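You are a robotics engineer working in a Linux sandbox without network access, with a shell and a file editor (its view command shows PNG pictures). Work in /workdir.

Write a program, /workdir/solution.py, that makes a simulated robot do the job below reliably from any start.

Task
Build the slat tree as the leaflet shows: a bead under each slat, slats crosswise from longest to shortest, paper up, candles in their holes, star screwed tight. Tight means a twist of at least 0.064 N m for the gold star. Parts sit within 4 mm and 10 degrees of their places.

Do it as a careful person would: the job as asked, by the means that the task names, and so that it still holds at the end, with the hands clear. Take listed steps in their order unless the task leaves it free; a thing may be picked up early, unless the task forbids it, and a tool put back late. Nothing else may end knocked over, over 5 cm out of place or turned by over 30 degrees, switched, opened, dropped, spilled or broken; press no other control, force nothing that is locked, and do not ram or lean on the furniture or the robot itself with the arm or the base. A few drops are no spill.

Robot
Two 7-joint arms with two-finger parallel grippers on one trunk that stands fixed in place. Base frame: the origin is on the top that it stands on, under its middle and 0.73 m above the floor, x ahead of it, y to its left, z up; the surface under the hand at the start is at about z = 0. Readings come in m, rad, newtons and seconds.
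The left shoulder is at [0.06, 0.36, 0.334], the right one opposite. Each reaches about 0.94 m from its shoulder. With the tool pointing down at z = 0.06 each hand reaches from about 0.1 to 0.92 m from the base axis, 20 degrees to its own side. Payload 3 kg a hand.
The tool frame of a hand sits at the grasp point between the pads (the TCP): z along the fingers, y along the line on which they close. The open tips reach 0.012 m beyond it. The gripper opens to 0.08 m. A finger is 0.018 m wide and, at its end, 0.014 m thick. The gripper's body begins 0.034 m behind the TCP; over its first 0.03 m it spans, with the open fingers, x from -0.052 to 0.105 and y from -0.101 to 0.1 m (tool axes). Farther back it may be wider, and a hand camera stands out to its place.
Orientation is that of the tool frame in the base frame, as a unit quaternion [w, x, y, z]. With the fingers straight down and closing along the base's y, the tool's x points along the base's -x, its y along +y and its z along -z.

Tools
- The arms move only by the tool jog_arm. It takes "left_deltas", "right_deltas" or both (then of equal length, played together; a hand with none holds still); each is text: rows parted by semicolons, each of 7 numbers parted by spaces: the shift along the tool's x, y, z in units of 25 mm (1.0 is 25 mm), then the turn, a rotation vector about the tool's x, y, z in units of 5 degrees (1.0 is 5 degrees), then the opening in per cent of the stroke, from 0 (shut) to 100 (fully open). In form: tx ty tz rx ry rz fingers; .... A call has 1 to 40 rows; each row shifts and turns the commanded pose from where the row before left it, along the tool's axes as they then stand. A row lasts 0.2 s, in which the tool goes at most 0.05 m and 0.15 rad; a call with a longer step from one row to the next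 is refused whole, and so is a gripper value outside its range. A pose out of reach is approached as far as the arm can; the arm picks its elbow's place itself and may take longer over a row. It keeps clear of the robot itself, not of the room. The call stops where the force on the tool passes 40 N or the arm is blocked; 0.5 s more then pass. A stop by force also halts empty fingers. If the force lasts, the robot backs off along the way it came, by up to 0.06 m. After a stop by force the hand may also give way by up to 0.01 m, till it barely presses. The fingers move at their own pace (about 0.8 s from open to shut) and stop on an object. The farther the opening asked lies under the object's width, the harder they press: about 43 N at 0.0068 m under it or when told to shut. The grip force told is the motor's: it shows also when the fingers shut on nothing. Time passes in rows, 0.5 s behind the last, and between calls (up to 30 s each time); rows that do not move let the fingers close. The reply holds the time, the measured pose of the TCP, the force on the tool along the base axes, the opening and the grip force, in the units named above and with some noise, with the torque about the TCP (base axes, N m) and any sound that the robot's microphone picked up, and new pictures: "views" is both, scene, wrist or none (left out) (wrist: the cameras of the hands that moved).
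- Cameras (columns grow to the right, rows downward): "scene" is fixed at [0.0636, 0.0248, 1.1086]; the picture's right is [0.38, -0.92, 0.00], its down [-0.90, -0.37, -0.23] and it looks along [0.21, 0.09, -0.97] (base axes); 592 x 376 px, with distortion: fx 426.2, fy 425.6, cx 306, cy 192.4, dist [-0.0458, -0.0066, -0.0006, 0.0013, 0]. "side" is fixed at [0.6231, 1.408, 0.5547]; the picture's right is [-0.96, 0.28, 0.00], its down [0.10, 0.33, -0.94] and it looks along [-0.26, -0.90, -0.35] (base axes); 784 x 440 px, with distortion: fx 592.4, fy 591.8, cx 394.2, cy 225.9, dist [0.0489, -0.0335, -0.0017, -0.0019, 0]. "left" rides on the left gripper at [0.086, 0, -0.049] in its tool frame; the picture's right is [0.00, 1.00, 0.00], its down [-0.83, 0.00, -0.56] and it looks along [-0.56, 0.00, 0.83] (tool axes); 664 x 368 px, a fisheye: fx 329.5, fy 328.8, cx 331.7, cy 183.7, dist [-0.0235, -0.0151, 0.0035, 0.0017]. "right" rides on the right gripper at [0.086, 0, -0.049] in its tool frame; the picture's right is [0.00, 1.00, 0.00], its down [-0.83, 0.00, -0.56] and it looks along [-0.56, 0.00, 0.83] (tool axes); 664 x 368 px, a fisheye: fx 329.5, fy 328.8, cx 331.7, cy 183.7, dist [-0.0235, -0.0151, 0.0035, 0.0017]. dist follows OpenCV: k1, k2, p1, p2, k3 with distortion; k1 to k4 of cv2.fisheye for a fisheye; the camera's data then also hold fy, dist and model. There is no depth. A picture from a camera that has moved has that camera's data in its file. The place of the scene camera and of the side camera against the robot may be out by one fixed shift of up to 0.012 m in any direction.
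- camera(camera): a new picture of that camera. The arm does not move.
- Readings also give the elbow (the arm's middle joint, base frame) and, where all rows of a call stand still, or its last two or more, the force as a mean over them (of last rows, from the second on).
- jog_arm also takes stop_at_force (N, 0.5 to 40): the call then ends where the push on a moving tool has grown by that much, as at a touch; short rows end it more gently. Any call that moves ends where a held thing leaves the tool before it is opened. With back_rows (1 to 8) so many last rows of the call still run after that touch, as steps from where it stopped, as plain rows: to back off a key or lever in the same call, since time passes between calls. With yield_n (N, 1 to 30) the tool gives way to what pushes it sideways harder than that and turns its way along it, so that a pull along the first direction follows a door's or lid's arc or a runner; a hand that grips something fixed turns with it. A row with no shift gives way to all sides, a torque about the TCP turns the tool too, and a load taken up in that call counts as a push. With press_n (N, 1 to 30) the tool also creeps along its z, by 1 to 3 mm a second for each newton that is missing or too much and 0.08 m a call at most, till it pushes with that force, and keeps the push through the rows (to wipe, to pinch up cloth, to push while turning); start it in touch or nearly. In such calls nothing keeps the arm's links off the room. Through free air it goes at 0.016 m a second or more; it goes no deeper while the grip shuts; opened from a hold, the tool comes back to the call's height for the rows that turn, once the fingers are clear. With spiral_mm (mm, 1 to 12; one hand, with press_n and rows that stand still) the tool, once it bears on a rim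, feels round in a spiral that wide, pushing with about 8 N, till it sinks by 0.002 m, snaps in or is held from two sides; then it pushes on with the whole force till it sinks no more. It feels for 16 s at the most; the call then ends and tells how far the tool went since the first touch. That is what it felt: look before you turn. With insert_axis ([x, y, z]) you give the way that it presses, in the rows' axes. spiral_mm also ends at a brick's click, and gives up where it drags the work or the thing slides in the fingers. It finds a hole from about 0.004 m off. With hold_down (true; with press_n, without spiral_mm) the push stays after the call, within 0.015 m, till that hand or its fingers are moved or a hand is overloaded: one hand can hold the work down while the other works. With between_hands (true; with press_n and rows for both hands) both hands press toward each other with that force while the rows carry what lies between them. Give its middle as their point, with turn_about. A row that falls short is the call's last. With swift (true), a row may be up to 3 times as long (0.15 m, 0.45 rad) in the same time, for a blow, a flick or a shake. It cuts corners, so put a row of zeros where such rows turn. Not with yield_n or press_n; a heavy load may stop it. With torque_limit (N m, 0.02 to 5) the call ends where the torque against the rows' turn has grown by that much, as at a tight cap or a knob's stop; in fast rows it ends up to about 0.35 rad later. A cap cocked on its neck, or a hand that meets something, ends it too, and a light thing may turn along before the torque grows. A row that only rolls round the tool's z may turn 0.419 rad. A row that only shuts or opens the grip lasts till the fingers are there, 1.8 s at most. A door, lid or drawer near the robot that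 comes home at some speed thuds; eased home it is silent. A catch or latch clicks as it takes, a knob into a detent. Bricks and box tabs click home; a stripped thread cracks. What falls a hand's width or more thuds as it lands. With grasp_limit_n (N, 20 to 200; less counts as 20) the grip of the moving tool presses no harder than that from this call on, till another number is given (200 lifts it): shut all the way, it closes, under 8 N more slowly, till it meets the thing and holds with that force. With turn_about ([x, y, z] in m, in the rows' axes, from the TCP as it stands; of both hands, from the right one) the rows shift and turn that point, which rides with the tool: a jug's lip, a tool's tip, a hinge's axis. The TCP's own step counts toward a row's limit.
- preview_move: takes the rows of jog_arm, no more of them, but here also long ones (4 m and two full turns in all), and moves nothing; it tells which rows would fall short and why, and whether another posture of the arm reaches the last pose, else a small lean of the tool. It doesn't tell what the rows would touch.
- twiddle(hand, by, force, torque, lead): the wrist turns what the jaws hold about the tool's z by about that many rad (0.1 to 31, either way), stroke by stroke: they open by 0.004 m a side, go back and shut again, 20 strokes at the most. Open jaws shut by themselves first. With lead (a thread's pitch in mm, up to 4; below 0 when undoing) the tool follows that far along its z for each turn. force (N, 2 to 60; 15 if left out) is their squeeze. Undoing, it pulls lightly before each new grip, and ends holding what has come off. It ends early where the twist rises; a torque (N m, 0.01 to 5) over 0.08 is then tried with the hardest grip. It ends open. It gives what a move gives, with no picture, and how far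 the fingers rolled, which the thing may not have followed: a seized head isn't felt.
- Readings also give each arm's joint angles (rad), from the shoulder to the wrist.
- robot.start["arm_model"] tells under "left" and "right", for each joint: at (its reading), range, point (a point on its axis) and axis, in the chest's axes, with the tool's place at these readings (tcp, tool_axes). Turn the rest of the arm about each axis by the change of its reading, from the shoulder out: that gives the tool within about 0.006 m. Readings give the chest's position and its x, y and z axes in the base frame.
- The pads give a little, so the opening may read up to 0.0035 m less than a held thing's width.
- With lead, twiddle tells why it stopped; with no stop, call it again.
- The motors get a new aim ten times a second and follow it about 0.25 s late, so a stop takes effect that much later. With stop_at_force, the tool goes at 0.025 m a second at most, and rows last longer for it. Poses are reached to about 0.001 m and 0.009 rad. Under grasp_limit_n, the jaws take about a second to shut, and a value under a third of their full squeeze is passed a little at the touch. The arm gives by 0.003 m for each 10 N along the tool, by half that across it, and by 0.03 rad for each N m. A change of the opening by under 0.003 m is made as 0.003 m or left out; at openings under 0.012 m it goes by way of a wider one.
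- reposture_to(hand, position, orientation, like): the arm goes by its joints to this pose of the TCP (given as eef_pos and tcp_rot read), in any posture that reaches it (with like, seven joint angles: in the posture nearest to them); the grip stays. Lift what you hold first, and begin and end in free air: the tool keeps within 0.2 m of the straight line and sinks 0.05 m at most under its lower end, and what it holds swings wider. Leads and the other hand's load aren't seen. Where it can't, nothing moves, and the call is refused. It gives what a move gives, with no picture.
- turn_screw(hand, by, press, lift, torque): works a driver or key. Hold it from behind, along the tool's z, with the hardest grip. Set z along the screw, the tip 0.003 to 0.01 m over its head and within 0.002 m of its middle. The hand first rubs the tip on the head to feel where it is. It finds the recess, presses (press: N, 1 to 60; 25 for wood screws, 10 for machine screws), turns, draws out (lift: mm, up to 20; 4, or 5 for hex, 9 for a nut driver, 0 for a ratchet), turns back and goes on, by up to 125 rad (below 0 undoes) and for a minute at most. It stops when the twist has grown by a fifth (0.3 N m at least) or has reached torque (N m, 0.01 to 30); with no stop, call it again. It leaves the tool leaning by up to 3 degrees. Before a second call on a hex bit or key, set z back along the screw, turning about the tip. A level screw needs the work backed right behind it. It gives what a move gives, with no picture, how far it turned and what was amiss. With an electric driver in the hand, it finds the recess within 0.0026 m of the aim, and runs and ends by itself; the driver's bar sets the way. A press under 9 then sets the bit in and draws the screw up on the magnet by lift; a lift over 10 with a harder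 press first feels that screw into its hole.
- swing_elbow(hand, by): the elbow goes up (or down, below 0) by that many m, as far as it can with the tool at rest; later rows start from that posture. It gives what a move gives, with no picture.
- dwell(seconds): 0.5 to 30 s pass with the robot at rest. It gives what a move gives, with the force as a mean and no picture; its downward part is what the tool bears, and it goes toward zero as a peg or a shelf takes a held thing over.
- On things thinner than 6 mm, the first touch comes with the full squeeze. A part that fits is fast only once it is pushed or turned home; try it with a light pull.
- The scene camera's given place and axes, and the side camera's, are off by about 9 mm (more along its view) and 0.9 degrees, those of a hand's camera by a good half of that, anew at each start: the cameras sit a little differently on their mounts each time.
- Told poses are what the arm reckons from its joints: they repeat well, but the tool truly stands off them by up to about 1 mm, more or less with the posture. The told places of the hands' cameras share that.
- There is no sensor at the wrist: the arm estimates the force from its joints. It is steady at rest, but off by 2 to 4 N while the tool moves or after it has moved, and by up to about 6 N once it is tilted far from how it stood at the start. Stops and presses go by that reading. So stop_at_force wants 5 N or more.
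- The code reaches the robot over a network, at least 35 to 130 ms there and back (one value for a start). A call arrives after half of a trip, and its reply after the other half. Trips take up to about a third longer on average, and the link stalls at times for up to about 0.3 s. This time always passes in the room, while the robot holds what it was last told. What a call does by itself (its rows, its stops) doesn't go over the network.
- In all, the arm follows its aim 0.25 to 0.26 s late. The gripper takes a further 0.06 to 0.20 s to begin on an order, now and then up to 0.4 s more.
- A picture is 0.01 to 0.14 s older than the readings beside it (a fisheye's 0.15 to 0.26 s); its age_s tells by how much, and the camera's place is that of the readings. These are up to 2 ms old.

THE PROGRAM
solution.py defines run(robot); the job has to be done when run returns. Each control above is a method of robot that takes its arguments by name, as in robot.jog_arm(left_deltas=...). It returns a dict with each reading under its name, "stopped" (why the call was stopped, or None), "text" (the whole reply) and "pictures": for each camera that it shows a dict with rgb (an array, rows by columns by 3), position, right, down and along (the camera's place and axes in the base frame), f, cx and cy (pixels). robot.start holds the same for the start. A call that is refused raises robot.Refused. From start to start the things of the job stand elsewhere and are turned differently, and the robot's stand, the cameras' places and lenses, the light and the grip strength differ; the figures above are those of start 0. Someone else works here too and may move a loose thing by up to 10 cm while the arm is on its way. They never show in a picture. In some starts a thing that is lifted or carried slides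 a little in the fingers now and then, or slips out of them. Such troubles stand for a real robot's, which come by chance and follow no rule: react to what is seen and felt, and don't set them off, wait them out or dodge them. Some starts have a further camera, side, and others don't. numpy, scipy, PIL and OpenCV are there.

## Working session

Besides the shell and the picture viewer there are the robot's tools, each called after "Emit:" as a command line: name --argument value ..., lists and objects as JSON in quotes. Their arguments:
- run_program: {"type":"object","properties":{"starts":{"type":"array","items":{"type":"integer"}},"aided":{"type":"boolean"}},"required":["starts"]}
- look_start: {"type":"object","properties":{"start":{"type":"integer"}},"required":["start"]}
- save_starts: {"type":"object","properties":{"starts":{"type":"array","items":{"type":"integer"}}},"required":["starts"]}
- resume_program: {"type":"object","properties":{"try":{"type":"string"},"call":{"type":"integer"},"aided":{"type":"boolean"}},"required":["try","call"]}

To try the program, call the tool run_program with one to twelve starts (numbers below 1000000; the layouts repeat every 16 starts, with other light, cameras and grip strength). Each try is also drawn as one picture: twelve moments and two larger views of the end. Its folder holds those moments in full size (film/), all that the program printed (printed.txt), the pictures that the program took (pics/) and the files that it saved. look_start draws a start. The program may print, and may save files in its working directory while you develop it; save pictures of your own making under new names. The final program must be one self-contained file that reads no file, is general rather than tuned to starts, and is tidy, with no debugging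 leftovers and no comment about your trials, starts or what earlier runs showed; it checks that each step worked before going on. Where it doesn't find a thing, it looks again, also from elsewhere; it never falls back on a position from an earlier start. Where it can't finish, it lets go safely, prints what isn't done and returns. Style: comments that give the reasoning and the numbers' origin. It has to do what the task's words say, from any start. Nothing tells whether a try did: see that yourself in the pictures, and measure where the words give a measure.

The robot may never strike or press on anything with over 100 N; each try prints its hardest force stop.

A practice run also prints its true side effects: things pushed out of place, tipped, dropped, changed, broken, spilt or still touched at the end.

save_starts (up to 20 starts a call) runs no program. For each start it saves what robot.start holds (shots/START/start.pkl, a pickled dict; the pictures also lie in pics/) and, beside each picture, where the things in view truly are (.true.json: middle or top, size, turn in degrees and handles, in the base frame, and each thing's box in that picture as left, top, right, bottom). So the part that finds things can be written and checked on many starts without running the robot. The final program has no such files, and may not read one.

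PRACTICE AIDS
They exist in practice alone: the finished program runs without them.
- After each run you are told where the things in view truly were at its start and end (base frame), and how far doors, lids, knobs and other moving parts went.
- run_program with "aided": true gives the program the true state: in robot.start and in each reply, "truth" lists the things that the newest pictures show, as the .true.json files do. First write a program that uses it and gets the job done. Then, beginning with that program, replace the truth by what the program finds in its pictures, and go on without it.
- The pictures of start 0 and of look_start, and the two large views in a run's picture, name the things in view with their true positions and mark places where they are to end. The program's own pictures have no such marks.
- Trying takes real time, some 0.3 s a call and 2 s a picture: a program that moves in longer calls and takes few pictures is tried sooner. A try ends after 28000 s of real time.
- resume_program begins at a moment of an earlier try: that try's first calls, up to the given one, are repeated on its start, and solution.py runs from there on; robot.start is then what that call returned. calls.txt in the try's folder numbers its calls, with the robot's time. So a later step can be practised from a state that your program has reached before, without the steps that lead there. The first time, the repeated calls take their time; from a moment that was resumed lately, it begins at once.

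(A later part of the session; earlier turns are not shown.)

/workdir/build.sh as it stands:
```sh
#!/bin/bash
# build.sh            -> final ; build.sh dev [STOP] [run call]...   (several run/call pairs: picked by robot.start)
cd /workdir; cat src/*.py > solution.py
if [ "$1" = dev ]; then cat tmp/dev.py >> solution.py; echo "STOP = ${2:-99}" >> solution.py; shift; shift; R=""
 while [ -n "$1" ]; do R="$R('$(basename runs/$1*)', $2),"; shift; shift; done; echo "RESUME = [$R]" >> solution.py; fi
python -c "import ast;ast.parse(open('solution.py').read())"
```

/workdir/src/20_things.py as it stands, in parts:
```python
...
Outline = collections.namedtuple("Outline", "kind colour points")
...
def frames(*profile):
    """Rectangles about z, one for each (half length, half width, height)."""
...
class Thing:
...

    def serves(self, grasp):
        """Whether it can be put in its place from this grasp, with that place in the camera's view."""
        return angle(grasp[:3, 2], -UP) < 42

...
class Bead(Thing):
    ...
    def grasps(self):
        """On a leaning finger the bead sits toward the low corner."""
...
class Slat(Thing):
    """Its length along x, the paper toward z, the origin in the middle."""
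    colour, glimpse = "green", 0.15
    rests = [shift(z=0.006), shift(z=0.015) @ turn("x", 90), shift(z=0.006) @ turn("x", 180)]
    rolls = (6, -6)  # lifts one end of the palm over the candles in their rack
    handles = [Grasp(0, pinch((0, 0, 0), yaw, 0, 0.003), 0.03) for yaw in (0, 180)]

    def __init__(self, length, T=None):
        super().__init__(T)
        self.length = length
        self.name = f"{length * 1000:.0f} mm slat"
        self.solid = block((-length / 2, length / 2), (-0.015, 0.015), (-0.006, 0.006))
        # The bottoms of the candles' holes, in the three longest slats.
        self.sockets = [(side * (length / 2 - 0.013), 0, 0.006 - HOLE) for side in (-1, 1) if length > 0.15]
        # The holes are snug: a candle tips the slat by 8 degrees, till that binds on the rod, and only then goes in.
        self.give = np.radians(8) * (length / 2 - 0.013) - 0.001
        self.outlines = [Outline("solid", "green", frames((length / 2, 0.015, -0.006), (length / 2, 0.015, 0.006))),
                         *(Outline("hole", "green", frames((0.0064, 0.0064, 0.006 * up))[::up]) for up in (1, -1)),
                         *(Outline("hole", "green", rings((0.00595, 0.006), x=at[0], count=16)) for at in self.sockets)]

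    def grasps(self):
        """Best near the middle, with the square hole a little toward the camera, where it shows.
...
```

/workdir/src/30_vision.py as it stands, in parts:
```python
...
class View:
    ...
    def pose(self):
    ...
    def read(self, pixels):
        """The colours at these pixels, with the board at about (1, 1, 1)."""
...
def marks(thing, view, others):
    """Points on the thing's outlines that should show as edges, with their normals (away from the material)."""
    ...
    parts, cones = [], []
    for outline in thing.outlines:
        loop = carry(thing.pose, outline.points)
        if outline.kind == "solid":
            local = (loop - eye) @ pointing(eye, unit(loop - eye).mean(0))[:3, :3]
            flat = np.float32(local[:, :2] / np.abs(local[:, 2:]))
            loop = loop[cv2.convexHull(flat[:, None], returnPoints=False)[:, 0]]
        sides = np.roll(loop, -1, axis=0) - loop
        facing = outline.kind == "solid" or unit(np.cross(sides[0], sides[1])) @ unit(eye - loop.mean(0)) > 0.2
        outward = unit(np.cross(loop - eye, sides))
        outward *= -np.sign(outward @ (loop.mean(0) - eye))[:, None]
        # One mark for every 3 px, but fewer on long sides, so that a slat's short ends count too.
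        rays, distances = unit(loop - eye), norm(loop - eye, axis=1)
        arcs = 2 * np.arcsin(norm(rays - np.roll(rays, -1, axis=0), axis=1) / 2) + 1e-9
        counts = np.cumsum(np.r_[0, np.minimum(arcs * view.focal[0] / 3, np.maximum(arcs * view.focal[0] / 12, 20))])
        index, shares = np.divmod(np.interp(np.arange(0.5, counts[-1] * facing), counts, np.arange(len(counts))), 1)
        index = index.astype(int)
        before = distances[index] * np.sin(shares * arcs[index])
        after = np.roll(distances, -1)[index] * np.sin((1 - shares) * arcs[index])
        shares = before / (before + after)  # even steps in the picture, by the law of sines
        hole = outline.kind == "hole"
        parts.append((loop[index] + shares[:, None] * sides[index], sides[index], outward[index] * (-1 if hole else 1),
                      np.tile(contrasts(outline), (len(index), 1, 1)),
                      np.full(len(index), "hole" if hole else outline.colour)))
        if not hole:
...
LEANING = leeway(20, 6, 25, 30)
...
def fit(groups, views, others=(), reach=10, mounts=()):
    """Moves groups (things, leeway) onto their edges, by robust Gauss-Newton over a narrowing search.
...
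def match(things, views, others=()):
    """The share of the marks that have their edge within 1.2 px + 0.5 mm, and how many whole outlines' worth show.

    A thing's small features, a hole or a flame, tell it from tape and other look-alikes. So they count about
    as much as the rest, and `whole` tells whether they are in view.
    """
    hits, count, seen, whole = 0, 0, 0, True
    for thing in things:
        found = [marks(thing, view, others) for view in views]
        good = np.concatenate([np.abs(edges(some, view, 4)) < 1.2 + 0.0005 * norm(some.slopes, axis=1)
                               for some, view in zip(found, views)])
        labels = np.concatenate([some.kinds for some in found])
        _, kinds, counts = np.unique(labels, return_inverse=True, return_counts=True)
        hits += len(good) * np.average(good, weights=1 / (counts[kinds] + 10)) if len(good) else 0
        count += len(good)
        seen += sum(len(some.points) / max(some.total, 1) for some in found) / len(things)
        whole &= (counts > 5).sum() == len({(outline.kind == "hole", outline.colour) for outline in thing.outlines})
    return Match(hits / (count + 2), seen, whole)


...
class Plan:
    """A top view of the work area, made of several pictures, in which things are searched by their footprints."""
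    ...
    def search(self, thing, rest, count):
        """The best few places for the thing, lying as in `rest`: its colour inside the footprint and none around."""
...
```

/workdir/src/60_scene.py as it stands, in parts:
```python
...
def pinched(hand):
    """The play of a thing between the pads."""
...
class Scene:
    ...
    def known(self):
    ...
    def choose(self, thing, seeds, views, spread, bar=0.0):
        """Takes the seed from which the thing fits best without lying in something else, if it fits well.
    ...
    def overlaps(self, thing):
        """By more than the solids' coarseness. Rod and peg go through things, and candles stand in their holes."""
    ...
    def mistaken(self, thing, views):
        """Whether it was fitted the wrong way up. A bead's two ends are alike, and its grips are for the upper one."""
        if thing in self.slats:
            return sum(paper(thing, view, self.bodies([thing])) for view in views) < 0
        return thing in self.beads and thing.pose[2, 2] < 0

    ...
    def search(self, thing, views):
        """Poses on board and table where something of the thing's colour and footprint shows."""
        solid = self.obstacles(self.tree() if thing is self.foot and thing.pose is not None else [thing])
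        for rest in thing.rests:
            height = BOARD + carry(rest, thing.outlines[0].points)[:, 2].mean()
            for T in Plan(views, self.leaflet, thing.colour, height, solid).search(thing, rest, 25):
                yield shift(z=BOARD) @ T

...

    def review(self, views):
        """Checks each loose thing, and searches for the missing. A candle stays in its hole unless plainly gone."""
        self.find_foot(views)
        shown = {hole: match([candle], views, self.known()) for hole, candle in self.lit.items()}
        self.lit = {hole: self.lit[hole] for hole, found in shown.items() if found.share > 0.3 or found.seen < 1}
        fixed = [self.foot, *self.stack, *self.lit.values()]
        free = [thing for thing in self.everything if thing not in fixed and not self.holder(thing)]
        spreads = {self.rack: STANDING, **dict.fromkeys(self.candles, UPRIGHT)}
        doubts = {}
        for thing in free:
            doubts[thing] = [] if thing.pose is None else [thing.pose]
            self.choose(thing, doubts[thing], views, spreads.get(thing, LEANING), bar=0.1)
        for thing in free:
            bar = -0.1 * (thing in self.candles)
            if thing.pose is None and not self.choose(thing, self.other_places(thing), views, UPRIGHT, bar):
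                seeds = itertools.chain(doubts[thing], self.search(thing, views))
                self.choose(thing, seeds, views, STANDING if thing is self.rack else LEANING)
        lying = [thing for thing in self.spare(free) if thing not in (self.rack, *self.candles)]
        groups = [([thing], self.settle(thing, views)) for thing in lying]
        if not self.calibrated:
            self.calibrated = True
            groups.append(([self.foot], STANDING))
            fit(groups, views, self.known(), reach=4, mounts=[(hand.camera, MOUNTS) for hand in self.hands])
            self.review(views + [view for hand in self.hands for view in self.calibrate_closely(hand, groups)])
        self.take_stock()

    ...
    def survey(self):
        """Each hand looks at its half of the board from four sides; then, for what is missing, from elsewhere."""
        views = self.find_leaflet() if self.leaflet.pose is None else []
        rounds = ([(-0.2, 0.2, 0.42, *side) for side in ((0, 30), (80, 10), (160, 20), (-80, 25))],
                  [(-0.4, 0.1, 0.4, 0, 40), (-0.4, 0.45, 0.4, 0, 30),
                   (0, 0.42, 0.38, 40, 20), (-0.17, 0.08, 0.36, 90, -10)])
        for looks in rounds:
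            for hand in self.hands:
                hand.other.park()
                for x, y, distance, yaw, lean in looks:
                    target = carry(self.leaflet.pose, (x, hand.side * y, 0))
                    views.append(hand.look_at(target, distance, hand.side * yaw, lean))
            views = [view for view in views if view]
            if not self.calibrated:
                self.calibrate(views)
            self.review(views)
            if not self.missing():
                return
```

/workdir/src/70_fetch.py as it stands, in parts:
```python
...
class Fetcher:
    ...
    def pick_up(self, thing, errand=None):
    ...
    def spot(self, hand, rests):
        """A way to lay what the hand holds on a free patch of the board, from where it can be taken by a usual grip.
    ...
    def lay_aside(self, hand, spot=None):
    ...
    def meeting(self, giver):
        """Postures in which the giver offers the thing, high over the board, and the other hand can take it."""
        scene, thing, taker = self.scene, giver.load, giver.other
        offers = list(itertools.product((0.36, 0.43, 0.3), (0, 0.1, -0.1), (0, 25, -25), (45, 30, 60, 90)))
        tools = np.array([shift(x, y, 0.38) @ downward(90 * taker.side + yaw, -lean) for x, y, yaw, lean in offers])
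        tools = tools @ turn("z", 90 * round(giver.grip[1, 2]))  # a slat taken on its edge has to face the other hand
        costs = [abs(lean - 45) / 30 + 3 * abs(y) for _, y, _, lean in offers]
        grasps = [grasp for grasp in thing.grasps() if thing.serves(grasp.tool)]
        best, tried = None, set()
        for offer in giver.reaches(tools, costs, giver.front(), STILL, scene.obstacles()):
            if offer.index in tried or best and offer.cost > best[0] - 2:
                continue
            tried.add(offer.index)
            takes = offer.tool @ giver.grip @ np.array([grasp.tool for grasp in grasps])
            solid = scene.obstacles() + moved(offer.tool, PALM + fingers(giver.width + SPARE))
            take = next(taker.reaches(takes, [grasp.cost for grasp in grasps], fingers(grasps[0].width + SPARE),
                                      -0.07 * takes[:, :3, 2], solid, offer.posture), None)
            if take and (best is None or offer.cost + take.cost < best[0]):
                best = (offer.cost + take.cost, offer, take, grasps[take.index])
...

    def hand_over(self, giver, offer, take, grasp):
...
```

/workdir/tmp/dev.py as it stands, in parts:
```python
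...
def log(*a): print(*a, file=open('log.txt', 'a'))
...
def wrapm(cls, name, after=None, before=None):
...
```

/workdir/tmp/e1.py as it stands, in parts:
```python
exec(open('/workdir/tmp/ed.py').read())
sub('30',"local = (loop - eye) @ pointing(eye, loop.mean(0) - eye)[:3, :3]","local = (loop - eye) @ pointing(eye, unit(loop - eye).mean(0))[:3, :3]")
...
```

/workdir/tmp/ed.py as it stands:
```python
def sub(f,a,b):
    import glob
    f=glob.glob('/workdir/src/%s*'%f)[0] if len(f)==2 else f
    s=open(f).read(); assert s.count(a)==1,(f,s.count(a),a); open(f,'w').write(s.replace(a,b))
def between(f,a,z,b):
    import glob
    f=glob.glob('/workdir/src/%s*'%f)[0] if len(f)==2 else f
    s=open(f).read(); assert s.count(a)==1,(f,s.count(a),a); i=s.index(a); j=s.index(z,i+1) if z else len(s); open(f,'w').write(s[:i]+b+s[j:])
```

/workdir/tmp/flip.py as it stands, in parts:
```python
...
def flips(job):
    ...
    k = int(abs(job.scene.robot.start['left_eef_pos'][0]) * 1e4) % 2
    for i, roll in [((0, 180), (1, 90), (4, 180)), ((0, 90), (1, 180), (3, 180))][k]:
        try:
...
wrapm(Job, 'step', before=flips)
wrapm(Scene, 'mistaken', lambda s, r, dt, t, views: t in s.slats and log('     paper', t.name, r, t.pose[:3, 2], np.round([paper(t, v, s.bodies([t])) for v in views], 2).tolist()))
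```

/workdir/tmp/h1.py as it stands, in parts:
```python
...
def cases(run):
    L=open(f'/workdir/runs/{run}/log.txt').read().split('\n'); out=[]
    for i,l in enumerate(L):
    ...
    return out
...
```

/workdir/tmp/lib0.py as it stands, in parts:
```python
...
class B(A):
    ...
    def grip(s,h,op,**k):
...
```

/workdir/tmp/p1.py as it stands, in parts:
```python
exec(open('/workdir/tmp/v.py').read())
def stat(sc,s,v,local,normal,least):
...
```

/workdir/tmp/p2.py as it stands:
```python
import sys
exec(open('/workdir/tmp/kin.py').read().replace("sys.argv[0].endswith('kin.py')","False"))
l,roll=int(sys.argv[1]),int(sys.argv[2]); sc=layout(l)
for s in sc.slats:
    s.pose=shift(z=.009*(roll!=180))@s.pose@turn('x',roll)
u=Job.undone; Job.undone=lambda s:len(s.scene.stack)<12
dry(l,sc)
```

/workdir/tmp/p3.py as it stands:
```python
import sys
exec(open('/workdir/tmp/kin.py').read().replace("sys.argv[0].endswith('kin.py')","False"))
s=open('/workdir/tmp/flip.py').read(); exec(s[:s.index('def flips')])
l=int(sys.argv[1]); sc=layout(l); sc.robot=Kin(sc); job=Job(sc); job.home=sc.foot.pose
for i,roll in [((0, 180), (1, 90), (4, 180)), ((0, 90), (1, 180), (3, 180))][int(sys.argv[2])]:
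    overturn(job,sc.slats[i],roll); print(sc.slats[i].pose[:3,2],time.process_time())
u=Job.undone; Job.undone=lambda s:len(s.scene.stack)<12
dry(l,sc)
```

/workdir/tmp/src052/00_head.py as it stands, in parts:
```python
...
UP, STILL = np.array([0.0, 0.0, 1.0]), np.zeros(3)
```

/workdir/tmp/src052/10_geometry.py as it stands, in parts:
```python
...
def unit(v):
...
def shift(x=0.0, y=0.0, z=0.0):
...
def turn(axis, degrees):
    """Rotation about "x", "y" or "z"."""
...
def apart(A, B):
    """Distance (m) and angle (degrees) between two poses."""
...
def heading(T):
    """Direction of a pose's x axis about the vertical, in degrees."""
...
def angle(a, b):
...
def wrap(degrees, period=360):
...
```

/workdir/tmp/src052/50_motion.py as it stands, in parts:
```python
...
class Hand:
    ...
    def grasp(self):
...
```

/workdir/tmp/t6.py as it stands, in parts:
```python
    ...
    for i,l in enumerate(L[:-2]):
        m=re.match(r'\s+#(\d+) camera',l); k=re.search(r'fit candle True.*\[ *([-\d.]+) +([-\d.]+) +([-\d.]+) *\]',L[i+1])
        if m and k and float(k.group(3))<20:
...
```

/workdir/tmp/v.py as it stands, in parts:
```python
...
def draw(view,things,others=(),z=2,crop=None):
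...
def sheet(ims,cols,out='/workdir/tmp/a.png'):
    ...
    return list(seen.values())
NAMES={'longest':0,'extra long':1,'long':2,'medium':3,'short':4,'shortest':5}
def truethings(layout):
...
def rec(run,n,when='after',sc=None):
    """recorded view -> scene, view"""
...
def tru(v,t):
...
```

```bash
cd /workdir && for r in 041_start49 041_start54 044_start103 044_start105 044_start108 045_start328 050_start485 050_start489 051_start562 051_start569; do echo $r; grep -B3 "TROUBLE.*slat slipped" runs/$r/log.txt | grep -E "^   #" | cut -c1-200 | grep -E "left the|gap 0|gap -|thud" ; done; for r in 041_start50 041_start57 041_start67; do echo $r; uniq -c runs/$r/printed.txt | cut -c1-120| head -5; done
```

```text
041_start49
   #116 jog_ l t=250 [373.2 557.5  80.5] F [ 1.  -1.4 -0.6] Tz -0.29 gap 0.0 STOP stopped in row 4 (left hand): the held thing left the tool; the commanded pose is now the measured one 
041_start54
   #272 jog_ r t=525 [ 327.7 -230.1   61.4] F [-1.8  0.9  1. ] Tz -0.02 gap 0.0 STOP stopped in row 4 (right hand): the held thing left the tool; the commanded pose is now the measured one 
044_start103
   #255 repo r t=497 [332.8  90.2 190.2] F [-1.9  0.7  1.7] Tz -0.09 gap 0.0 STOP stopped (right hand): the held thing left the tool; the commanded pose is now the measured one 
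044_start105
   #139 repo l t=288 [287.5 558.6 108.7] F [-1.6 -1.9  0.9] Tz 0.19 gap 0.0 STOP stopped (left hand): the held thing left the tool; the commanded pose is now the measured one 
044_start108
   #247 repo r t=471 [ 473.1 -126.9  164.4] F [-2.3  0.2  0.5] Tz -0.03 gap 0.0 STOP stopped (right hand): the held thing left the tool; the commanded pose is now the measured one 
045_start328
   #492 jog_ l t=1141 [535.6 593.2  85.7] F [ 1.2 -2.9  0. ] Tz -0.28 gap 0.0 STOP stopped in row 4 (left hand): the held thing left the tool; the commanded pose is now the measured one 
050_start485
   #268 repo l t=502 [424.2 446.2 163.5] F [-0.8 -0.1 -0.5] Tz 0.01 gap 0.0 STOP stopped (left hand): the held thing left the tool; the commanded pose is now the measured one thud
050_start489
   #133 jog_ l t=268 [239.1 588.5  85.4] F [ 1.1 -0.3 -0.9] Tz 0.29 gap 0.0 STOP stopped in row 4 (left hand): the held thing left the tool; the commanded pose is now the measured one 
051_start562
   #90 jog_ l t=193 [373.3 459.4  82.2] F [-1.1  2.1  0.3] Tz 0.09 gap 0.0 STOP stopped in row 4 (left hand): the held thing left the tool; the commanded pose is now the measured one 
051_start569
   #219 jog_ l t=434 [324.1 656.4  82.7] F [ 1.1 -0.3  0.2] Tz -0.09 gap 0.0 STOP stopped in row 5 (left hand): the held thing left the tool; the commanded pose is now the measured one 
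   #341 repo l t=669 [494.8 468.4 301.3] F [-1.  -0.1 -0.3] Tz -0.06 gap 0.0 STOP stopped (left hand): the held thing left the tool; the commanded pose is now the measured one thud
   #388 jog_ l t=757 [448.9 430.1  72.2] F [ 0.6 -1.2  0.1] Tz -0.09 gap 0.0 STOP stopped in row 4 (left hand): the held thing left the tool; the commanded pose is now the measured one 
041_start50
      1 Looking again: the bead isn't where it was
      1 Looking again: the right hand fell short: stopped in row 3 (right hand): the force on the tool passed its limit 
      1 Looking again: the bead is out of both hands' reach
      1 Looking again: the bead has shifted in the fingers
      1 Looking again: the 110 mm slat isn't where it was
041_start57
      1 Looking again: the bead isn't where it was
      1 Looking again: the 200 mm slat didn't slide down to its place
      5 Looking again: no 200 mm slat is to be seen
      1 Not done: 9 beads and slats aren't on the rod; 6 candles aren't in their holes; the star isn't screwed tight
041_start67
      1 Looking again: the bead has shifted in the fingers
      1 Looking again: the bead is out of both hands' reach
      6 Looking again: no 110 mm slat is to be seen
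      1 Not done: 3 beads and slats aren't on the rod; 6 candles aren't in their holes; the star isn't screwed tight
```

```bash
cd /workdir && cp tmp/src052/30_vision.py tmp/src052/60_scene.py src/ && python - <<'E'
exec(open('tmp/ed.py').read())
sub('20','''                         *(Outline("hole", "green", frames((0.0064, 0.0064, 0.006 * up))[::up]) for up in (1, -1)),
''','''                         Outline("face", "wood", frames((length / 2, 0.015, -0.006))[::-1]),
                         Outline("hole", "green", frames((0.0064, 0.0064, 0.006))),
''')
sub('20','''    """Its length along x, the paper toward z, the origin in the middle."""
''','''    """Its length along x, the origin in the middle. The paper is toward z and round the sides; the back is bare."""
''')
sub('20','''    rests = [shift(z=0.006), shift(z=0.015) @ turn("x", 90), shift(z=0.006) @ turn("x", 180)]
''','''    rests = [shift(z=z) @ turn("x", roll) for z, roll in ((0.006, 0), (0.015, 90), (0.015, -90), (0.006, 180))]
''')
sub('30','''        facing = outline.kind == "solid" or unit(np.cross(sides[0], sides[1])) @ unit(eye - loop.mean(0)) > 0.2
''','''        facing = 1 if outline.kind == "solid" else unit(np.cross(sides[0], sides[1])) @ unit(eye - loop.mean(0))
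''')
sub('30','''        # One mark for every 3 px,''','''        if outline.kind == "face" and facing > 0:  # it takes over the edges that it shares with the outlines before it
            parts = [[column[((part[0] - eye) @ outward.T).max(axis=1) > 1e-6] for column in part] for part in parts]
        # One mark for every 3 px,''')
sub('30','''        index, shares = np.divmod(np.interp(np.arange(0.5, counts[-1] * facing), counts, np.arange(len(counts))), 1)
''','''        along = np.arange(0.5, counts[-1] * (facing > 0.2))
        index, shares = np.divmod(np.interp(along, counts, np.arange(len(counts))), 1)
''')
sub('60','''            for T in Plan(views, self.leaflet, thing.colour, height, solid).search(thing, rest, 25):
''','''            colour = "wood" if rest[2, 2] < -0.9 else thing.colour  # a slat on its paper shows its back
            for T in Plan(views, self.leaflet, colour, height, solid).search(thing, rest, 25):
''')
sub('70','''        tools = tools @ turn("z", 90 * round(giver.grip[1, 2]))  # a slat taken on its edge has to face the other hand
''','''        top = UP if giver.grip[2, 2] < 0.74 else giver.grip[1, :3]
        tools = tools @ turn("z", 90 * round(giver.grip[1, :3] @ top))
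''')
sub('70','''        grasps = [grasp for grasp in thing.grasps() if thing.serves(grasp.tool)]
        best, tried''','''        grasps = [grasp for grasp in thing.grasps() if thing.serves(grasp.tool, top)]
        best, tried''')
sub('70','''high over the board, and the other hand can take it."""
''','''high over the board, and the other hand can take it.

        Its top faces that hand. A slat that lay paper down is turned over in two goes, so first its edge does.
        """
''')
sub('20','''    def serves(self, grasp):
''','''    def serves(self, grasp, top=UP):
''')
sub('20','angle(grasp[:3, 2], -UP) < 42','angle(grasp[:3, 2], -top) < 42')
E
awk 'length>120' src/*.py
cat > tmp/p4.py <<'E'
exec(open('/workdir/tmp/v.py').read())
import re
for run in ('052_start99','052_start96','052_start108'):
    L=open(f'/workdir/runs/{run}/log.txt').read(); L=L[:L.index('UPS')]; N=[int(x) for x in re.findall(r'#(\d+) camera',L)]
    N=N[-16:-8] if '108' not in run else N[-8:]
    sc,v=rec(run,N[-1]); V=[rec(run,n,sc=sc)[1] for n in N]; s=sc.slats[1]; s.pose=None; t=time.time()
    print(sc.choose(s,sc.search(s,V),V,LEANING),s.pose is not None and (s.pose[:3,2],s.place*1000,match([s],V,sc.known()),tru(v,s)[0]*1000),time.time()-t)
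    if s.pose is not None:
        s.pose=s.pose@turn('x',180); fit([([s],LEANING)],V,sc.known()); print('  wrong way',match([s],V,sc.known()))
sc,v=rec('052_start99',183); s=sc.slats[4]
fit([([s],pinched(sc.hands[1]))],[v],sc.known()); print(match([s],[v],sc.known()))
E
python tmp/p4.py
```

```text
False False 16.524096727371216
False False 16.41798186302185
False False 15.847187042236328
Match(share=np.float64(0.9298245614035089), seen=np.float64(0.6626506024096386), whole=np.False_)
```

```bash
cd /workdir && python - <<'E'
exec(open('tmp/ed.py').read())
sub('30','''        whole &= (counts > 5).sum() == len({(outline.kind == "hole", outline.colour) for outline in thing.outlines})
''','''        features = {(outline.kind == "hole", outline.colour) for outline in thing.outlines}
        whole &= (counts > 5).sum() >= min(len(features), 2)
''')
E
python tmp/p4.py
```

```text
True (array([-1., -0., -0.]), array([248.86, 220.75,  24.88]), Match(share=np.float64(0.916001853443274), seen=np.float64(6.0), whole=np.True_), array([-0.14, -0.25,  0.88])) 2.051170587539673
  wrong way Match(share=np.float64(0.42301267962806416), seen=np.float64(6.0), whole=np.True_)
False False 16.16448402404785
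True (array([-0.71,  0.71,  0.02]), array([ 609.78, -151.26,   22.73]), Match(share=np.float64(0.9640079913715823), seen=np.float64(3.105970105628447), whole=np.True_), array([ 0.78, -0.26, -1.27])) 8.788728475570679
  wrong way Match(share=np.float64(0.5058658582914511), seen=np.float64(3.0881701976565274), whole=np.True_)
Match(share=np.float64(0.9298245614035089), seen=np.float64(0.6626506024096386), whole=np.False_)
```

```bash
cd /workdir && cat > tmp/p5.py <<'E'
exec(open('/workdir/tmp/v.py').read())
import re
run='052_start96'
L=open(f'/workdir/runs/{run}/log.txt').read(); L=L[:L.index('UPS')]; N=[int(x) for x in re.findall(r'#(\d+) camera',L)][-16:]
sc,v=rec(run,N[-1]); V=[rec(run,n,sc=sc)[1] for n in N]; s=sc.slats[1]
T=[x for w in V for x in w.truth if 'extra long' in x['name']][0]; print(T)
for r in (90,-90):
    s.pose=pose(T['centre'])@turn('z',T['yaw'])@turn('x',r); fit([([s],LEANING)],V[:8],sc.known()); print(match([s],V[:8],sc.known()),sc.overlaps(s))
    if match([s],V[:8],sc.known()).share>.7: break
sheet([draw(v,[s],sc.known(),z=2.5,crop=(440,330)) for v in V[:8] if len(marks(s,v,sc.known()).points)],3)
P=s.pose; s.pose=None
for i,T in enumerate(sc.search(s,V[:8])):
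    if norm((T-P)[:2,3])<.04: print(i,(T-P)[:3,3]*1000,apart(T,P)[1])
print(sc.choose(s,sc.search(s,V),V,LEANING))
E
python tmp/p5.py
```

```text
{'name': 'extra long tree slat', 'centre': [0.579, -0.039, 0.024], 'size': [0.2, 0.03, 0.012], 'yaw': 0.0, 'tilt': 90, 'foot_top_z': [0.009, 0.039]}
Match(share=np.float64(0.5222139673105499), seen=np.float64(3.8966407138483077), whole=np.True_) False
Match(share=np.float64(0.6977052123660437), seen=np.float64(3.758358471593766), whole=np.True_) False
0 [-1.27 -5.41 -9.01] 91.03878315024008
1 [21.23 -5.41 -9.01] 91.03878315024008
2 [-23.77  -5.41  -9.01] 91.03878315024008
21 [-11.27 -22.91  -9.01] 165.8508055865487
25 [-3.77 -0.41 -0.01] 178.96146688438088
26 [18.73 -0.41 -0.01] 178.96146688438088
27 [-26.27  -0.41  -0.01] 178.96146688438088
50 [-3.77 -0.41 -0.01] 1.0660077856197636
51 [18.73 -0.41 -0.01] 1.0660077856197636
52 [-26.27  -0.41  -0.01] 1.0660077856197636
False
```

View /workdir/tmp/a.png

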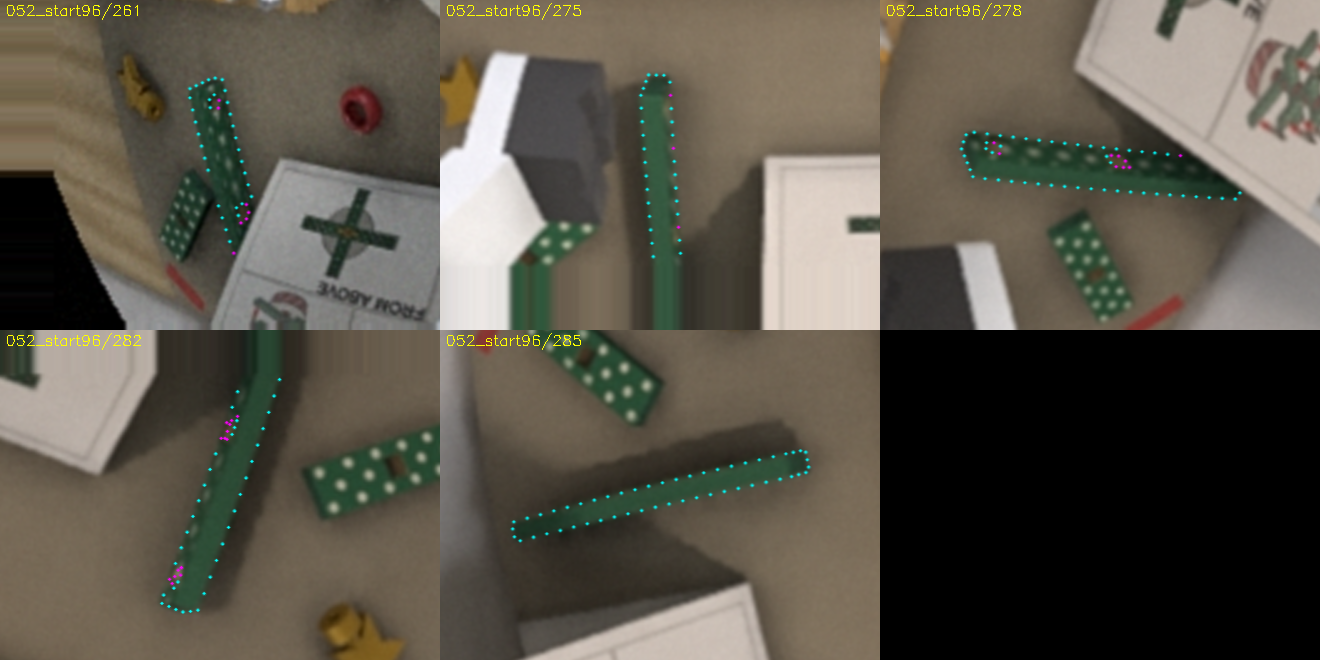

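```bash
cd /workdir && python - <<'E'
exec(open('tmp/ed.py').read())
sub('60','''    def review(self, views):
''','''    def review(self, views, lenience=0.0):
''')
sub('60','''STANDING if thing is self.rack else LEANING)
''','''STANDING if thing is self.rack else LEANING, -lenience)
''')
sub('60','''        for looks in rounds:
''','''        for looks, lenience in zip(rounds, (0, 0.08)):  # what is still missing may lie in the shade
''')
sub('60','''            self.review(views)
            if not self.missing''','''            self.review(views, lenience)
            if not self.missing''')
E
python - <<'E'
s=open('/workdir/tmp/flip.py').read()
s='''
def pass_on(job, hand, top):
    """hand over so that the taker holds it from `top`"""
    slat = hand.load; global round
    slat.serves = lambda g, t=None: angle(g[:3, 2], -top) < 42
    round = lambda v: int(np.round(hand.grip[1, :3] @ top))
    try: m = job.meeting(hand)
    finally: globals().pop('round', None); del slat.serves
    return job.hand_over(hand, *m[1:])
def overturn(job, slat, roll):
    hand = pass_on(job, job.pick_up(slat), np.array([0, -1., 0]))
    if roll == 180: hand = pass_on(job, hand, -UP)
    job.lay_aside(hand, job.spot(hand, [Slat.rests[1 + 2 * (roll == 180)]]))
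'''+s[s.index('def flips'):s.index("wrapm(Scene, 'mistaken'")]
s=s.replace("[((0, 180), (1, 90), (4, 180)), ((0, 90), (1, 180), (3, 180))][k]","((0, 180), (2, 180), (4, 180), (5, 180))")
open('/workdir/tmp/flip.py','w').write(s)
s=open('/workdir/tmp/p3.py').read().replace("[((0, 180), (1, 90), (4, 180)), ((0, 90), (1, 180), (3, 180))][int(sys.argv[2])]","((0, 180), (5, 180))")
open('/workdir/tmp/p3.py','w').write(s)
E
export OMP_NUM_THREADS=1 OPENBLAS_NUM_THREADS=1
(timeout 550 python tmp/p3.py 12 1 > tmp/o1.txt 2>&1 &  timeout 550 python tmp/p2.py 0 180 > tmp/o2.txt 2>&1; wait); cut -c1-1500 tmp/o1.txt tmp/o2.txt
```

```text
[-0.  0. -1.] 48.968464512
[-0.  0. -1.] 78.260194214
12 t=501 cpu=95 take 230 mm slat l lean 0 cost 6.0|== hand_over 230 mm slat|take 230 mm slat r lean 45 cost 7.2|== hand_over 230 mm slat|take 140 mm slat l lean 40 cost 4.8|take 80 mm slat r lean 0 cost 6.9|== hand_over 80 mm slat|take 80 mm slat l lean 47 cost 7.9|== hand_over 80 mm slat
0 t=723 cpu=190 take 230 mm slat l lean 0 cost 6.0|== hand_over 230 mm slat|take 230 mm slat r lean 45 cost 7.2|== hand_over 230 mm slat|take 200 mm slat l lean 32 cost 8.6|== hand_over 200 mm slat|take 200 mm slat r lean 45 cost 6.0|== hand_over 200 mm slat|take 170 mm slat l lean 0 cost 6.0|== hand_over 170 mm slat|take 170 mm slat r lean 45 cost 6.9|== hand_over 170 mm slat|take 140 mm slat l lean 0 cost 6.0|== hand_over 140 mm slat|take 140 mm slat r lean 47 cost 7.3|== hand_over 140 mm slat|take 110 mm slat l lean 0 cost 6.3|== hand_over 110 mm slat|take 110 mm slat r lean 47 cost 7.3|== hand_over 110 mm slat|take 80 mm slat l lean 0 cost 6.9|== hand_over 80 mm slat|take 80 mm slat r lean 47 cost 7.9|== hand_over 80 mm slat
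```

```bash
cd /workdir && ./build.sh dev 12 && cat tmp/flip.py >> solution.py && awk 'length>120' src/*.py
```

```text
(no output)
```

Emit:
run_program --starts '[108,99,96]' --aided true

```text
start 108: the program ran to its end; ended at 2299 s after 927 calls; force stops 0; side effects: none; picture: runs/053_start108/film.png
truly, at the start (base frame, m): red spacer bead middle [0.405, 0.082, 0.017], turned -78.0 degrees; longest tree slat middle [0.374, 0.45, 0.015], turned -90.0 degrees; red spacer bead middle [0.177, -0.022, 0.013], turned 56.0 degrees; extra long tree slat middle [0.244, 0.445, 0.015], turned -90.0 degrees; red spacer bead middle [0.399, -0.253, 0.017], turned -79.0 degrees; long tree slat middle [0.451, 0.425, 0.015], turned 88.0 degrees; red spacer bead middle [0.277, 0.048, 0.017], turned 173.0 degrees; medium tree slat middle [0.186, 0.412, 0.015], turned -81.0 degrees; red spacer bead middle [0.185, -0.164, 0.017], turned -95.0 degrees; short tree slat middle [0.498, -0.153, 0.015], turned 26.0 degrees; red spacer bead middle [0.344, -0.03, 0.017], turned 18.0 degrees; shortest tree slat middle [0.566, 0.476, 0.015], turned 89.0 degrees; wooden peg candle middle [0.404, 0.02, 0.034], turned -90.0 degrees; wooden peg candle middle [0.404, -0.022, 0.034], turned -90.0 degrees; wooden peg candle middle [0.404, -0.064, 0.034], turned -90.0 degrees; wooden peg candle middle [0.404, -0.106, 0.034], turned -90.0 degrees
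truly, at the end (base frame, m): red spacer bead middle [0.359, 0.179, 0.052], turned -50.0 degrees; longest tree slat middle [0.359, 0.18, 0.066], turned 91.0 degrees; red spacer bead middle [0.359, 0.18, 0.133], turned 38.0 degrees; extra long tree slat middle [0.359, 0.18, 0.093], turned -179.0 degrees; red spacer bead middle [0.399, -0.253, 0.017], turned -79.0 degrees; long tree slat middle [0.359, 0.18, 0.119], turned -90.0 degrees; red spacer bead middle [0.359, 0.18, 0.079], turned -162.0 degrees; medium tree slat middle [0.359, 0.18, 0.146], turned -179.0 degrees; red spacer bead middle [0.359, 0.18, 0.16], turned -34.0 degrees; short tree slat middle [0.279, -0.089, 0.015], turned -45.0 degrees; red spacer bead middle [0.359, 0.18, 0.106], turned 3.0 degrees; shortest tree slat middle [0.52, -0.119, 0.015], turned 1.0 degrees; wooden peg candle middle [0.404, 0.02, 0.034], turned -90.0 degrees; wooden peg candle middle [0.404, -0.022, 0.034], turned -90.0 degrees; wooden peg candle middle [0.404, -0.064, 0.034], turned -90.0 degrees; wooden peg candle middle [0.404, -0.106, 0.034], turned -90.0 degrees
Looking again: no 110 mm slat is to be seen
Looking again: no 110 mm slat is to be seen
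Looking again: no 110 mm slat is to be seen
Looking again: no 110 mm slat is to be seen
Looking again: no 110 mm slat is to be seen
Looking again: no 110 mm slat is to be seen
Looking again: no 110 mm slat is to be seen
Looking again: no 110 mm slat is to be seen
Not done: 3 beads and slats aren't on the rod; 6 candles aren't in their holes; the star isn't screwed tight

start 99: the program ran to its end; ended at 2554 s after 840 calls; force stops 0; side effects: none; picture: runs/053_start99/film.png
truly, at the start (base frame, m): red spacer bead middle [0.194, -0.149, 0.017], turned 105.0 degrees; longest tree slat middle [0.374, 0.25, 0.015], turned -90.0 degrees; red spacer bead middle [0.203, -0.087, 0.017], turned -46.0 degrees; extra long tree slat middle [0.254, 0.196, 0.015], turned 93.0 degrees; red spacer bead middle [0.511, -0.409, 0.017], turned -21.0 degrees; long tree slat middle [0.439, 0.24, 0.015], turned -90.0 degrees; red spacer bead middle [0.424, -0.452, 0.017], turned 129.0 degrees; medium tree slat middle [0.133, 0.181, 0.006], turned 91.0 degrees; red spacer bead middle [0.543, -0.287, 0.017], turned 101.0 degrees; short tree slat middle [0.456, -0.186, 0.015], turned -88.0 degrees; red spacer bead middle [0.245, -0.414, 0.017], turned -178.0 degrees; shortest tree slat middle [0.513, 0.268, 0.015], turned 126.0 degrees; wooden peg candle middle [0.404, -0.18, 0.034], turned -90.0 degrees; wooden peg candle middle [0.404, -0.222, 0.034], turned -90.0 degrees; wooden peg candle middle [0.404, -0.264, 0.034], turned -90.0 degrees; wooden peg candle middle [0.404, -0.306, 0.034], turned -90.0 degrees
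truly, at the end (base frame, m): red spacer bead middle [0.194, -0.149, 0.017], turned 105.0 degrees; longest tree slat middle [0.339, 0.219, 0.015], turned -90.0 degrees; red spacer bead middle [0.36, -0.02, 0.053], turned -82.0 degrees; extra long tree slat middle [0.254, 0.196, 0.015], turned 93.0 degrees; red spacer bead middle [0.511, -0.409, 0.017], turned -21.0 degrees; long tree slat middle [0.43, 0.156, 0.015], turned -91.0 degrees; red spacer bead middle [0.424, -0.452, 0.017], turned 129.0 degrees; medium tree slat middle [0.133, 0.181, 0.006], turned 91.0 degrees; red spacer bead middle [0.543, -0.287, 0.017], turned 101.0 degrees; short tree slat middle [0.478, -0.243, 0.015], turned -88.0 degrees; red spacer bead middle [0.245, -0.414, 0.017], turned -178.0 degrees; shortest tree slat middle [0.433, 0.187, 0.027], turned 179.0 degrees; wooden peg candle middle [0.404, -0.18, 0.034], turned -90.0 degrees; wooden peg candle middle [0.404, -0.222, 0.034], turned -90.0 degrees; wooden peg candle middle [0.404, -0.264, 0.034], turned -90.0 degrees; wooden peg candle middle [0.404, -0.306, 0.034], turned -90.0 degrees
Looking again: no 230 mm slat is to be seen
Looking again: no 230 mm slat is to be seen
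Looking again: no 230 mm slat is to be seen
Looking again: no 230 mm slat is to be seen
Looking again: no 230 mm slat is to be seen
Looking again: no 230 mm slat is to be seen
Looking again: no 230 mm slat is to be seen
Looking again: no 230 mm slat is to be seen
Not done: 11 beads and slats aren't on the rod; 6 candles aren't in their holes; the star isn't screwed tight

start 96: the program ran to its end; ended at 2099 s after 732 calls; force stops 0; side effects: none; picture: runs/053_start96/film.png
truly, at the start (base frame, m): red spacer bead middle [0.317, 0.059, 0.017], turned -56.0 degrees; longest tree slat middle [0.374, 0.5, 0.015], turned -90.0 degrees; red spacer bead middle [0.173, 0.044, 0.012], turned 54.0 degrees; extra long tree slat middle [0.173, 0.491, 0.013], turned 82.0 degrees; red spacer bead middle [0.389, 0.136, 0.017], turned 84.0 degrees; long tree slat middle [0.439, 0.49, 0.015], turned -90.0 degrees; red spacer bead middle [0.175, 0.149, 0.013], turned -88.0 degrees; medium tree slat middle [0.322, 0.551, 0.015], turned -97.0 degrees; red spacer bead middle [0.25, -0.069, 0.017], turned -70.0 degrees; short tree slat middle [0.265, -0.199, 0.015], turned 127.0 degrees; red spacer bead middle [0.48, 0.111, 0.017], turned -25.0 degrees; shortest tree slat middle [0.53, 0.531, 0.015], turned 132.0 degrees; wooden peg candle middle [0.404, 0.07, 0.034], turned -90.0 degrees; wooden peg candle middle [0.404, 0.028, 0.034], turned -90.0 degrees; wooden peg candle middle [0.404, -0.014, 0.034], turned -90.0 degrees; wooden peg candle middle [0.404, -0.056, 0.034], turned -90.0 degrees
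truly, at the end (base frame, m): red spacer bead middle [0.317, 0.059, 0.017], turned -56.0 degrees; longest tree slat middle [0.58, -0.04, 0.015], turned -180.0 degrees; red spacer bead middle [0.173, 0.044, 0.012], turned 54.0 degrees; extra long tree slat middle [0.173, 0.491, 0.013], turned 82.0 degrees; red spacer bead middle [0.358, 0.23, 0.053], turned 79.0 degrees; long tree slat middle [0.43, 0.528, 0.015], turned 91.0 degrees; red spacer bead middle [0.175, 0.149, 0.013], turned -88.0 degrees; medium tree slat middle [0.322, 0.551, 0.015], turned -97.0 degrees; red spacer bead middle [0.25, -0.069, 0.017], turned -70.0 degrees; short tree slat middle [0.251, 0.049, 0.015], turned 89.0 degrees; red spacer bead middle [0.48, 0.111, 0.017], turned -25.0 degrees; shortest tree slat middle [0.548, 0.559, 0.015], turned -90.0 degrees; wooden peg candle middle [0.404, 0.07, 0.034], turned -90.0 degrees; wooden peg candle middle [0.404, 0.028, 0.034], turned -90.0 degrees; wooden peg candle middle [0.404, -0.014, 0.034], turned -90.0 degrees; wooden peg candle middle [0.404, -0.056, 0.034], turned -90.0 degrees
Looking again: no 230 mm slat is to be seen
Looking again: no 230 mm slat is to be seen
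Looking again: no 230 mm slat is to be seen
Looking again: no 230 mm slat is to be seen
Looking again: no 230 mm slat is to be seen
Looking again: no 230 mm slat is to be seen
Looking again: no 230 mm slat is to be seen
Looking again: no 230 mm slat is to be seen
Not done: 11 beads and slats aren't on the rod; 6 candles aren't in their holes; the star isn't screwed tight
```

```bash
cd /workdir && for s in 108 99 96; do echo == $s; grep -E "OVERTURN|could not|UPS|TROUBLE|hand_over|lay_aside|STEP 0" runs/053_start$s/log.txt | cut -c1-170 | uniq -c | tr '\n' '|' | sed 's/  */ /g'; echo;  done
cat > tmp/p5.py <<'E'
exec(open('/workdir/tmp/v.py').read())
import re
def case(run):
    L=open(f'/workdir/runs/{run}/log.txt').read(); L=L[:L.index('UPS')]; N=[int(x) for x in re.findall(r'#(\d+) camera',L)][-16:]
    sc,v=rec(run,N[-1]); V=[rec(run,n,sc=sc)[1] for n in N]; F=[]
    for s in sc.slats:
        T=[x for w in V for x in w.truth if 'slat' in x['name'] and abs(x['size'][0]-s.length)<.005][0]
        if T['tilt']>100: s.found=s.pose is not None; s.true=s.pose=pose(T['centre'])@turn('z',T['yaw'])@turn('x',180); F.append(s)
    return sc,V,F
if sys.argv[0].endswith('p5.py'):
  ims=[]
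  for run in ('053_start108','053_start99','053_start96'):
    sc,V,F=case(run)
    for s in F:
        fit([([s],LEANING)],V[:8],sc.known()); m=match([s],V[:8],sc.known())
        print(run,s.name,s.found,'%.2f'%m.share,m.whole,(s.pose-s.true)[:3,3]*1000,[(i,round(norm((T-s.true)[:2,3])*1000),round(wrap(heading(T)-heading(s.true),180))) for i,T in enumerate(T for T in sc.search(s,V[:8]) if T[2,2]<-.9) if norm((T-s.true)[:2,3])<.03])
    s=F[0]; ims+=[draw(v,[s],sc.known(),z=2.2,crop=(440,330)) for v in sorted(V[:8],key=lambda v:norm(v.pose[:3,3]-s.place))[:3]]
  sheet(ims,3)
E
python tmp/p5.py
```

```text
== 108
 1 OVERTURN 0 180| 1 == hand_over| 1 TROUBLE the 230 mm slat slipped out of the fingers| 1 could not the 230 mm slat slipped out of the fingers| 1 OVERTURN 2 180| 2 == hand_over| 1 == lay_aside| 1 TROUBLE the 170 mm slat has shifted in the fingers| 1 could not the 170 mm slat has shifted in the fingers| 1 OVERTURN 4 180| 2 == hand_over| 1 == lay_aside| 1 OVERTURN 5 180| 2 == hand_over| 1 == lay_aside| 1 UPS [[-0.0, 0.0, 1.0], [-0.0, -0.0, 1.0], [-0.7, 0.7, -0.0], [-0.0, 0.0, 1.0], None, [-0.0, -0.0, -1.0]]| 1 STEP 0 0 call 328 t=808 real 998 cpu 290| 1 == hand_over| 8 TROUBLE no 110 mm slat is to be seen|
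== 99
 1 OVERTURN 0 180| 2 == hand_over| 1 == lay_aside| 1 OVERTURN 2 180| 2 == hand_over| 1 == lay_aside| 1 OVERTURN 4 180| 1 TROUBLE the fingers missed the 110 mm slat| 1 could not the fingers missed the 110 mm slat| 1 OVERTURN 5 180| 2 == hand_over| 1 == lay_aside| 1 UPS [None, [-0.0, 0.0, 1.0], None, [0.0, 0.0, 1.0], [0.0, -0.0, 1.0], None]| 1 STEP 0 0 call 347 t=1003 real 1445 cpu 583| 1 == lay_aside| 8 TROUBLE no 230 mm slat is to be seen|
== 96
 1 OVERTURN 0 180| 2 == hand_over| 1 == lay_aside| 1 OVERTURN 2 180| 2 == hand_over| 1 == lay_aside| 1 OVERTURN 4 180| 2 == hand_over| 1 == lay_aside| 1 OVERTURN 5 180| 2 == hand_over| 1 == lay_aside| 1 UPS [None, [-0.3, 0.0, 1.0], None, [0.0, 0.0, 1.0], None, None]| 1 STEP 0 0 call 303 t=781 real 1091 cpu 365| 8 TROUBLE no 230 mm slat is to be seen|
053_start108 110 mm slat False 0.64 True [0.85 0.86 2.03] [(0, 2, 0), (1, 20, 0), (3, 22, 0)]
053_start108 80 mm slat True 0.69 True [ 1.72 -0.71 -3.11] [(0, 4, -1), (2, 23, 4), (3, 18, -1)]
053_start99 230 mm slat False 0.43 True [ 2.06 -2.48 -0.5 ] [(0, 2, 0), (1, 24, 0), (2, 21, 0)]
053_start99 170 mm slat False 0.36 True [ 2.11 -1.87  1.83] [(0, 3, 0), (2, 24, 0), (3, 21, 0)]
053_start99 80 mm slat False 0.54 True [-0.27 -4.01  4.53] []
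053_start96 230 mm slat False 0.47 True [-1.1  -3.97  0.3 ] [(0, 6, 0), (1, 18, 0), (2, 28, 0)]
053_start96 170 mm slat False 0.29 True [-0.17 -2.87 -0.2 ] [(0, 3, -1), (1, 24, -1), (2, 21, -1)]
053_start96 110 mm slat False 0.38 True [ 3.   -1.63  0.67] [(0, 2, 1), (1, 24, 1), (4, 18, 1)]
053_start96 80 mm slat False 0.61 True [-3.19 -2.45  4.16] [(0, 5, 0), (11, 23, 5), (19, 17, -5)]
```

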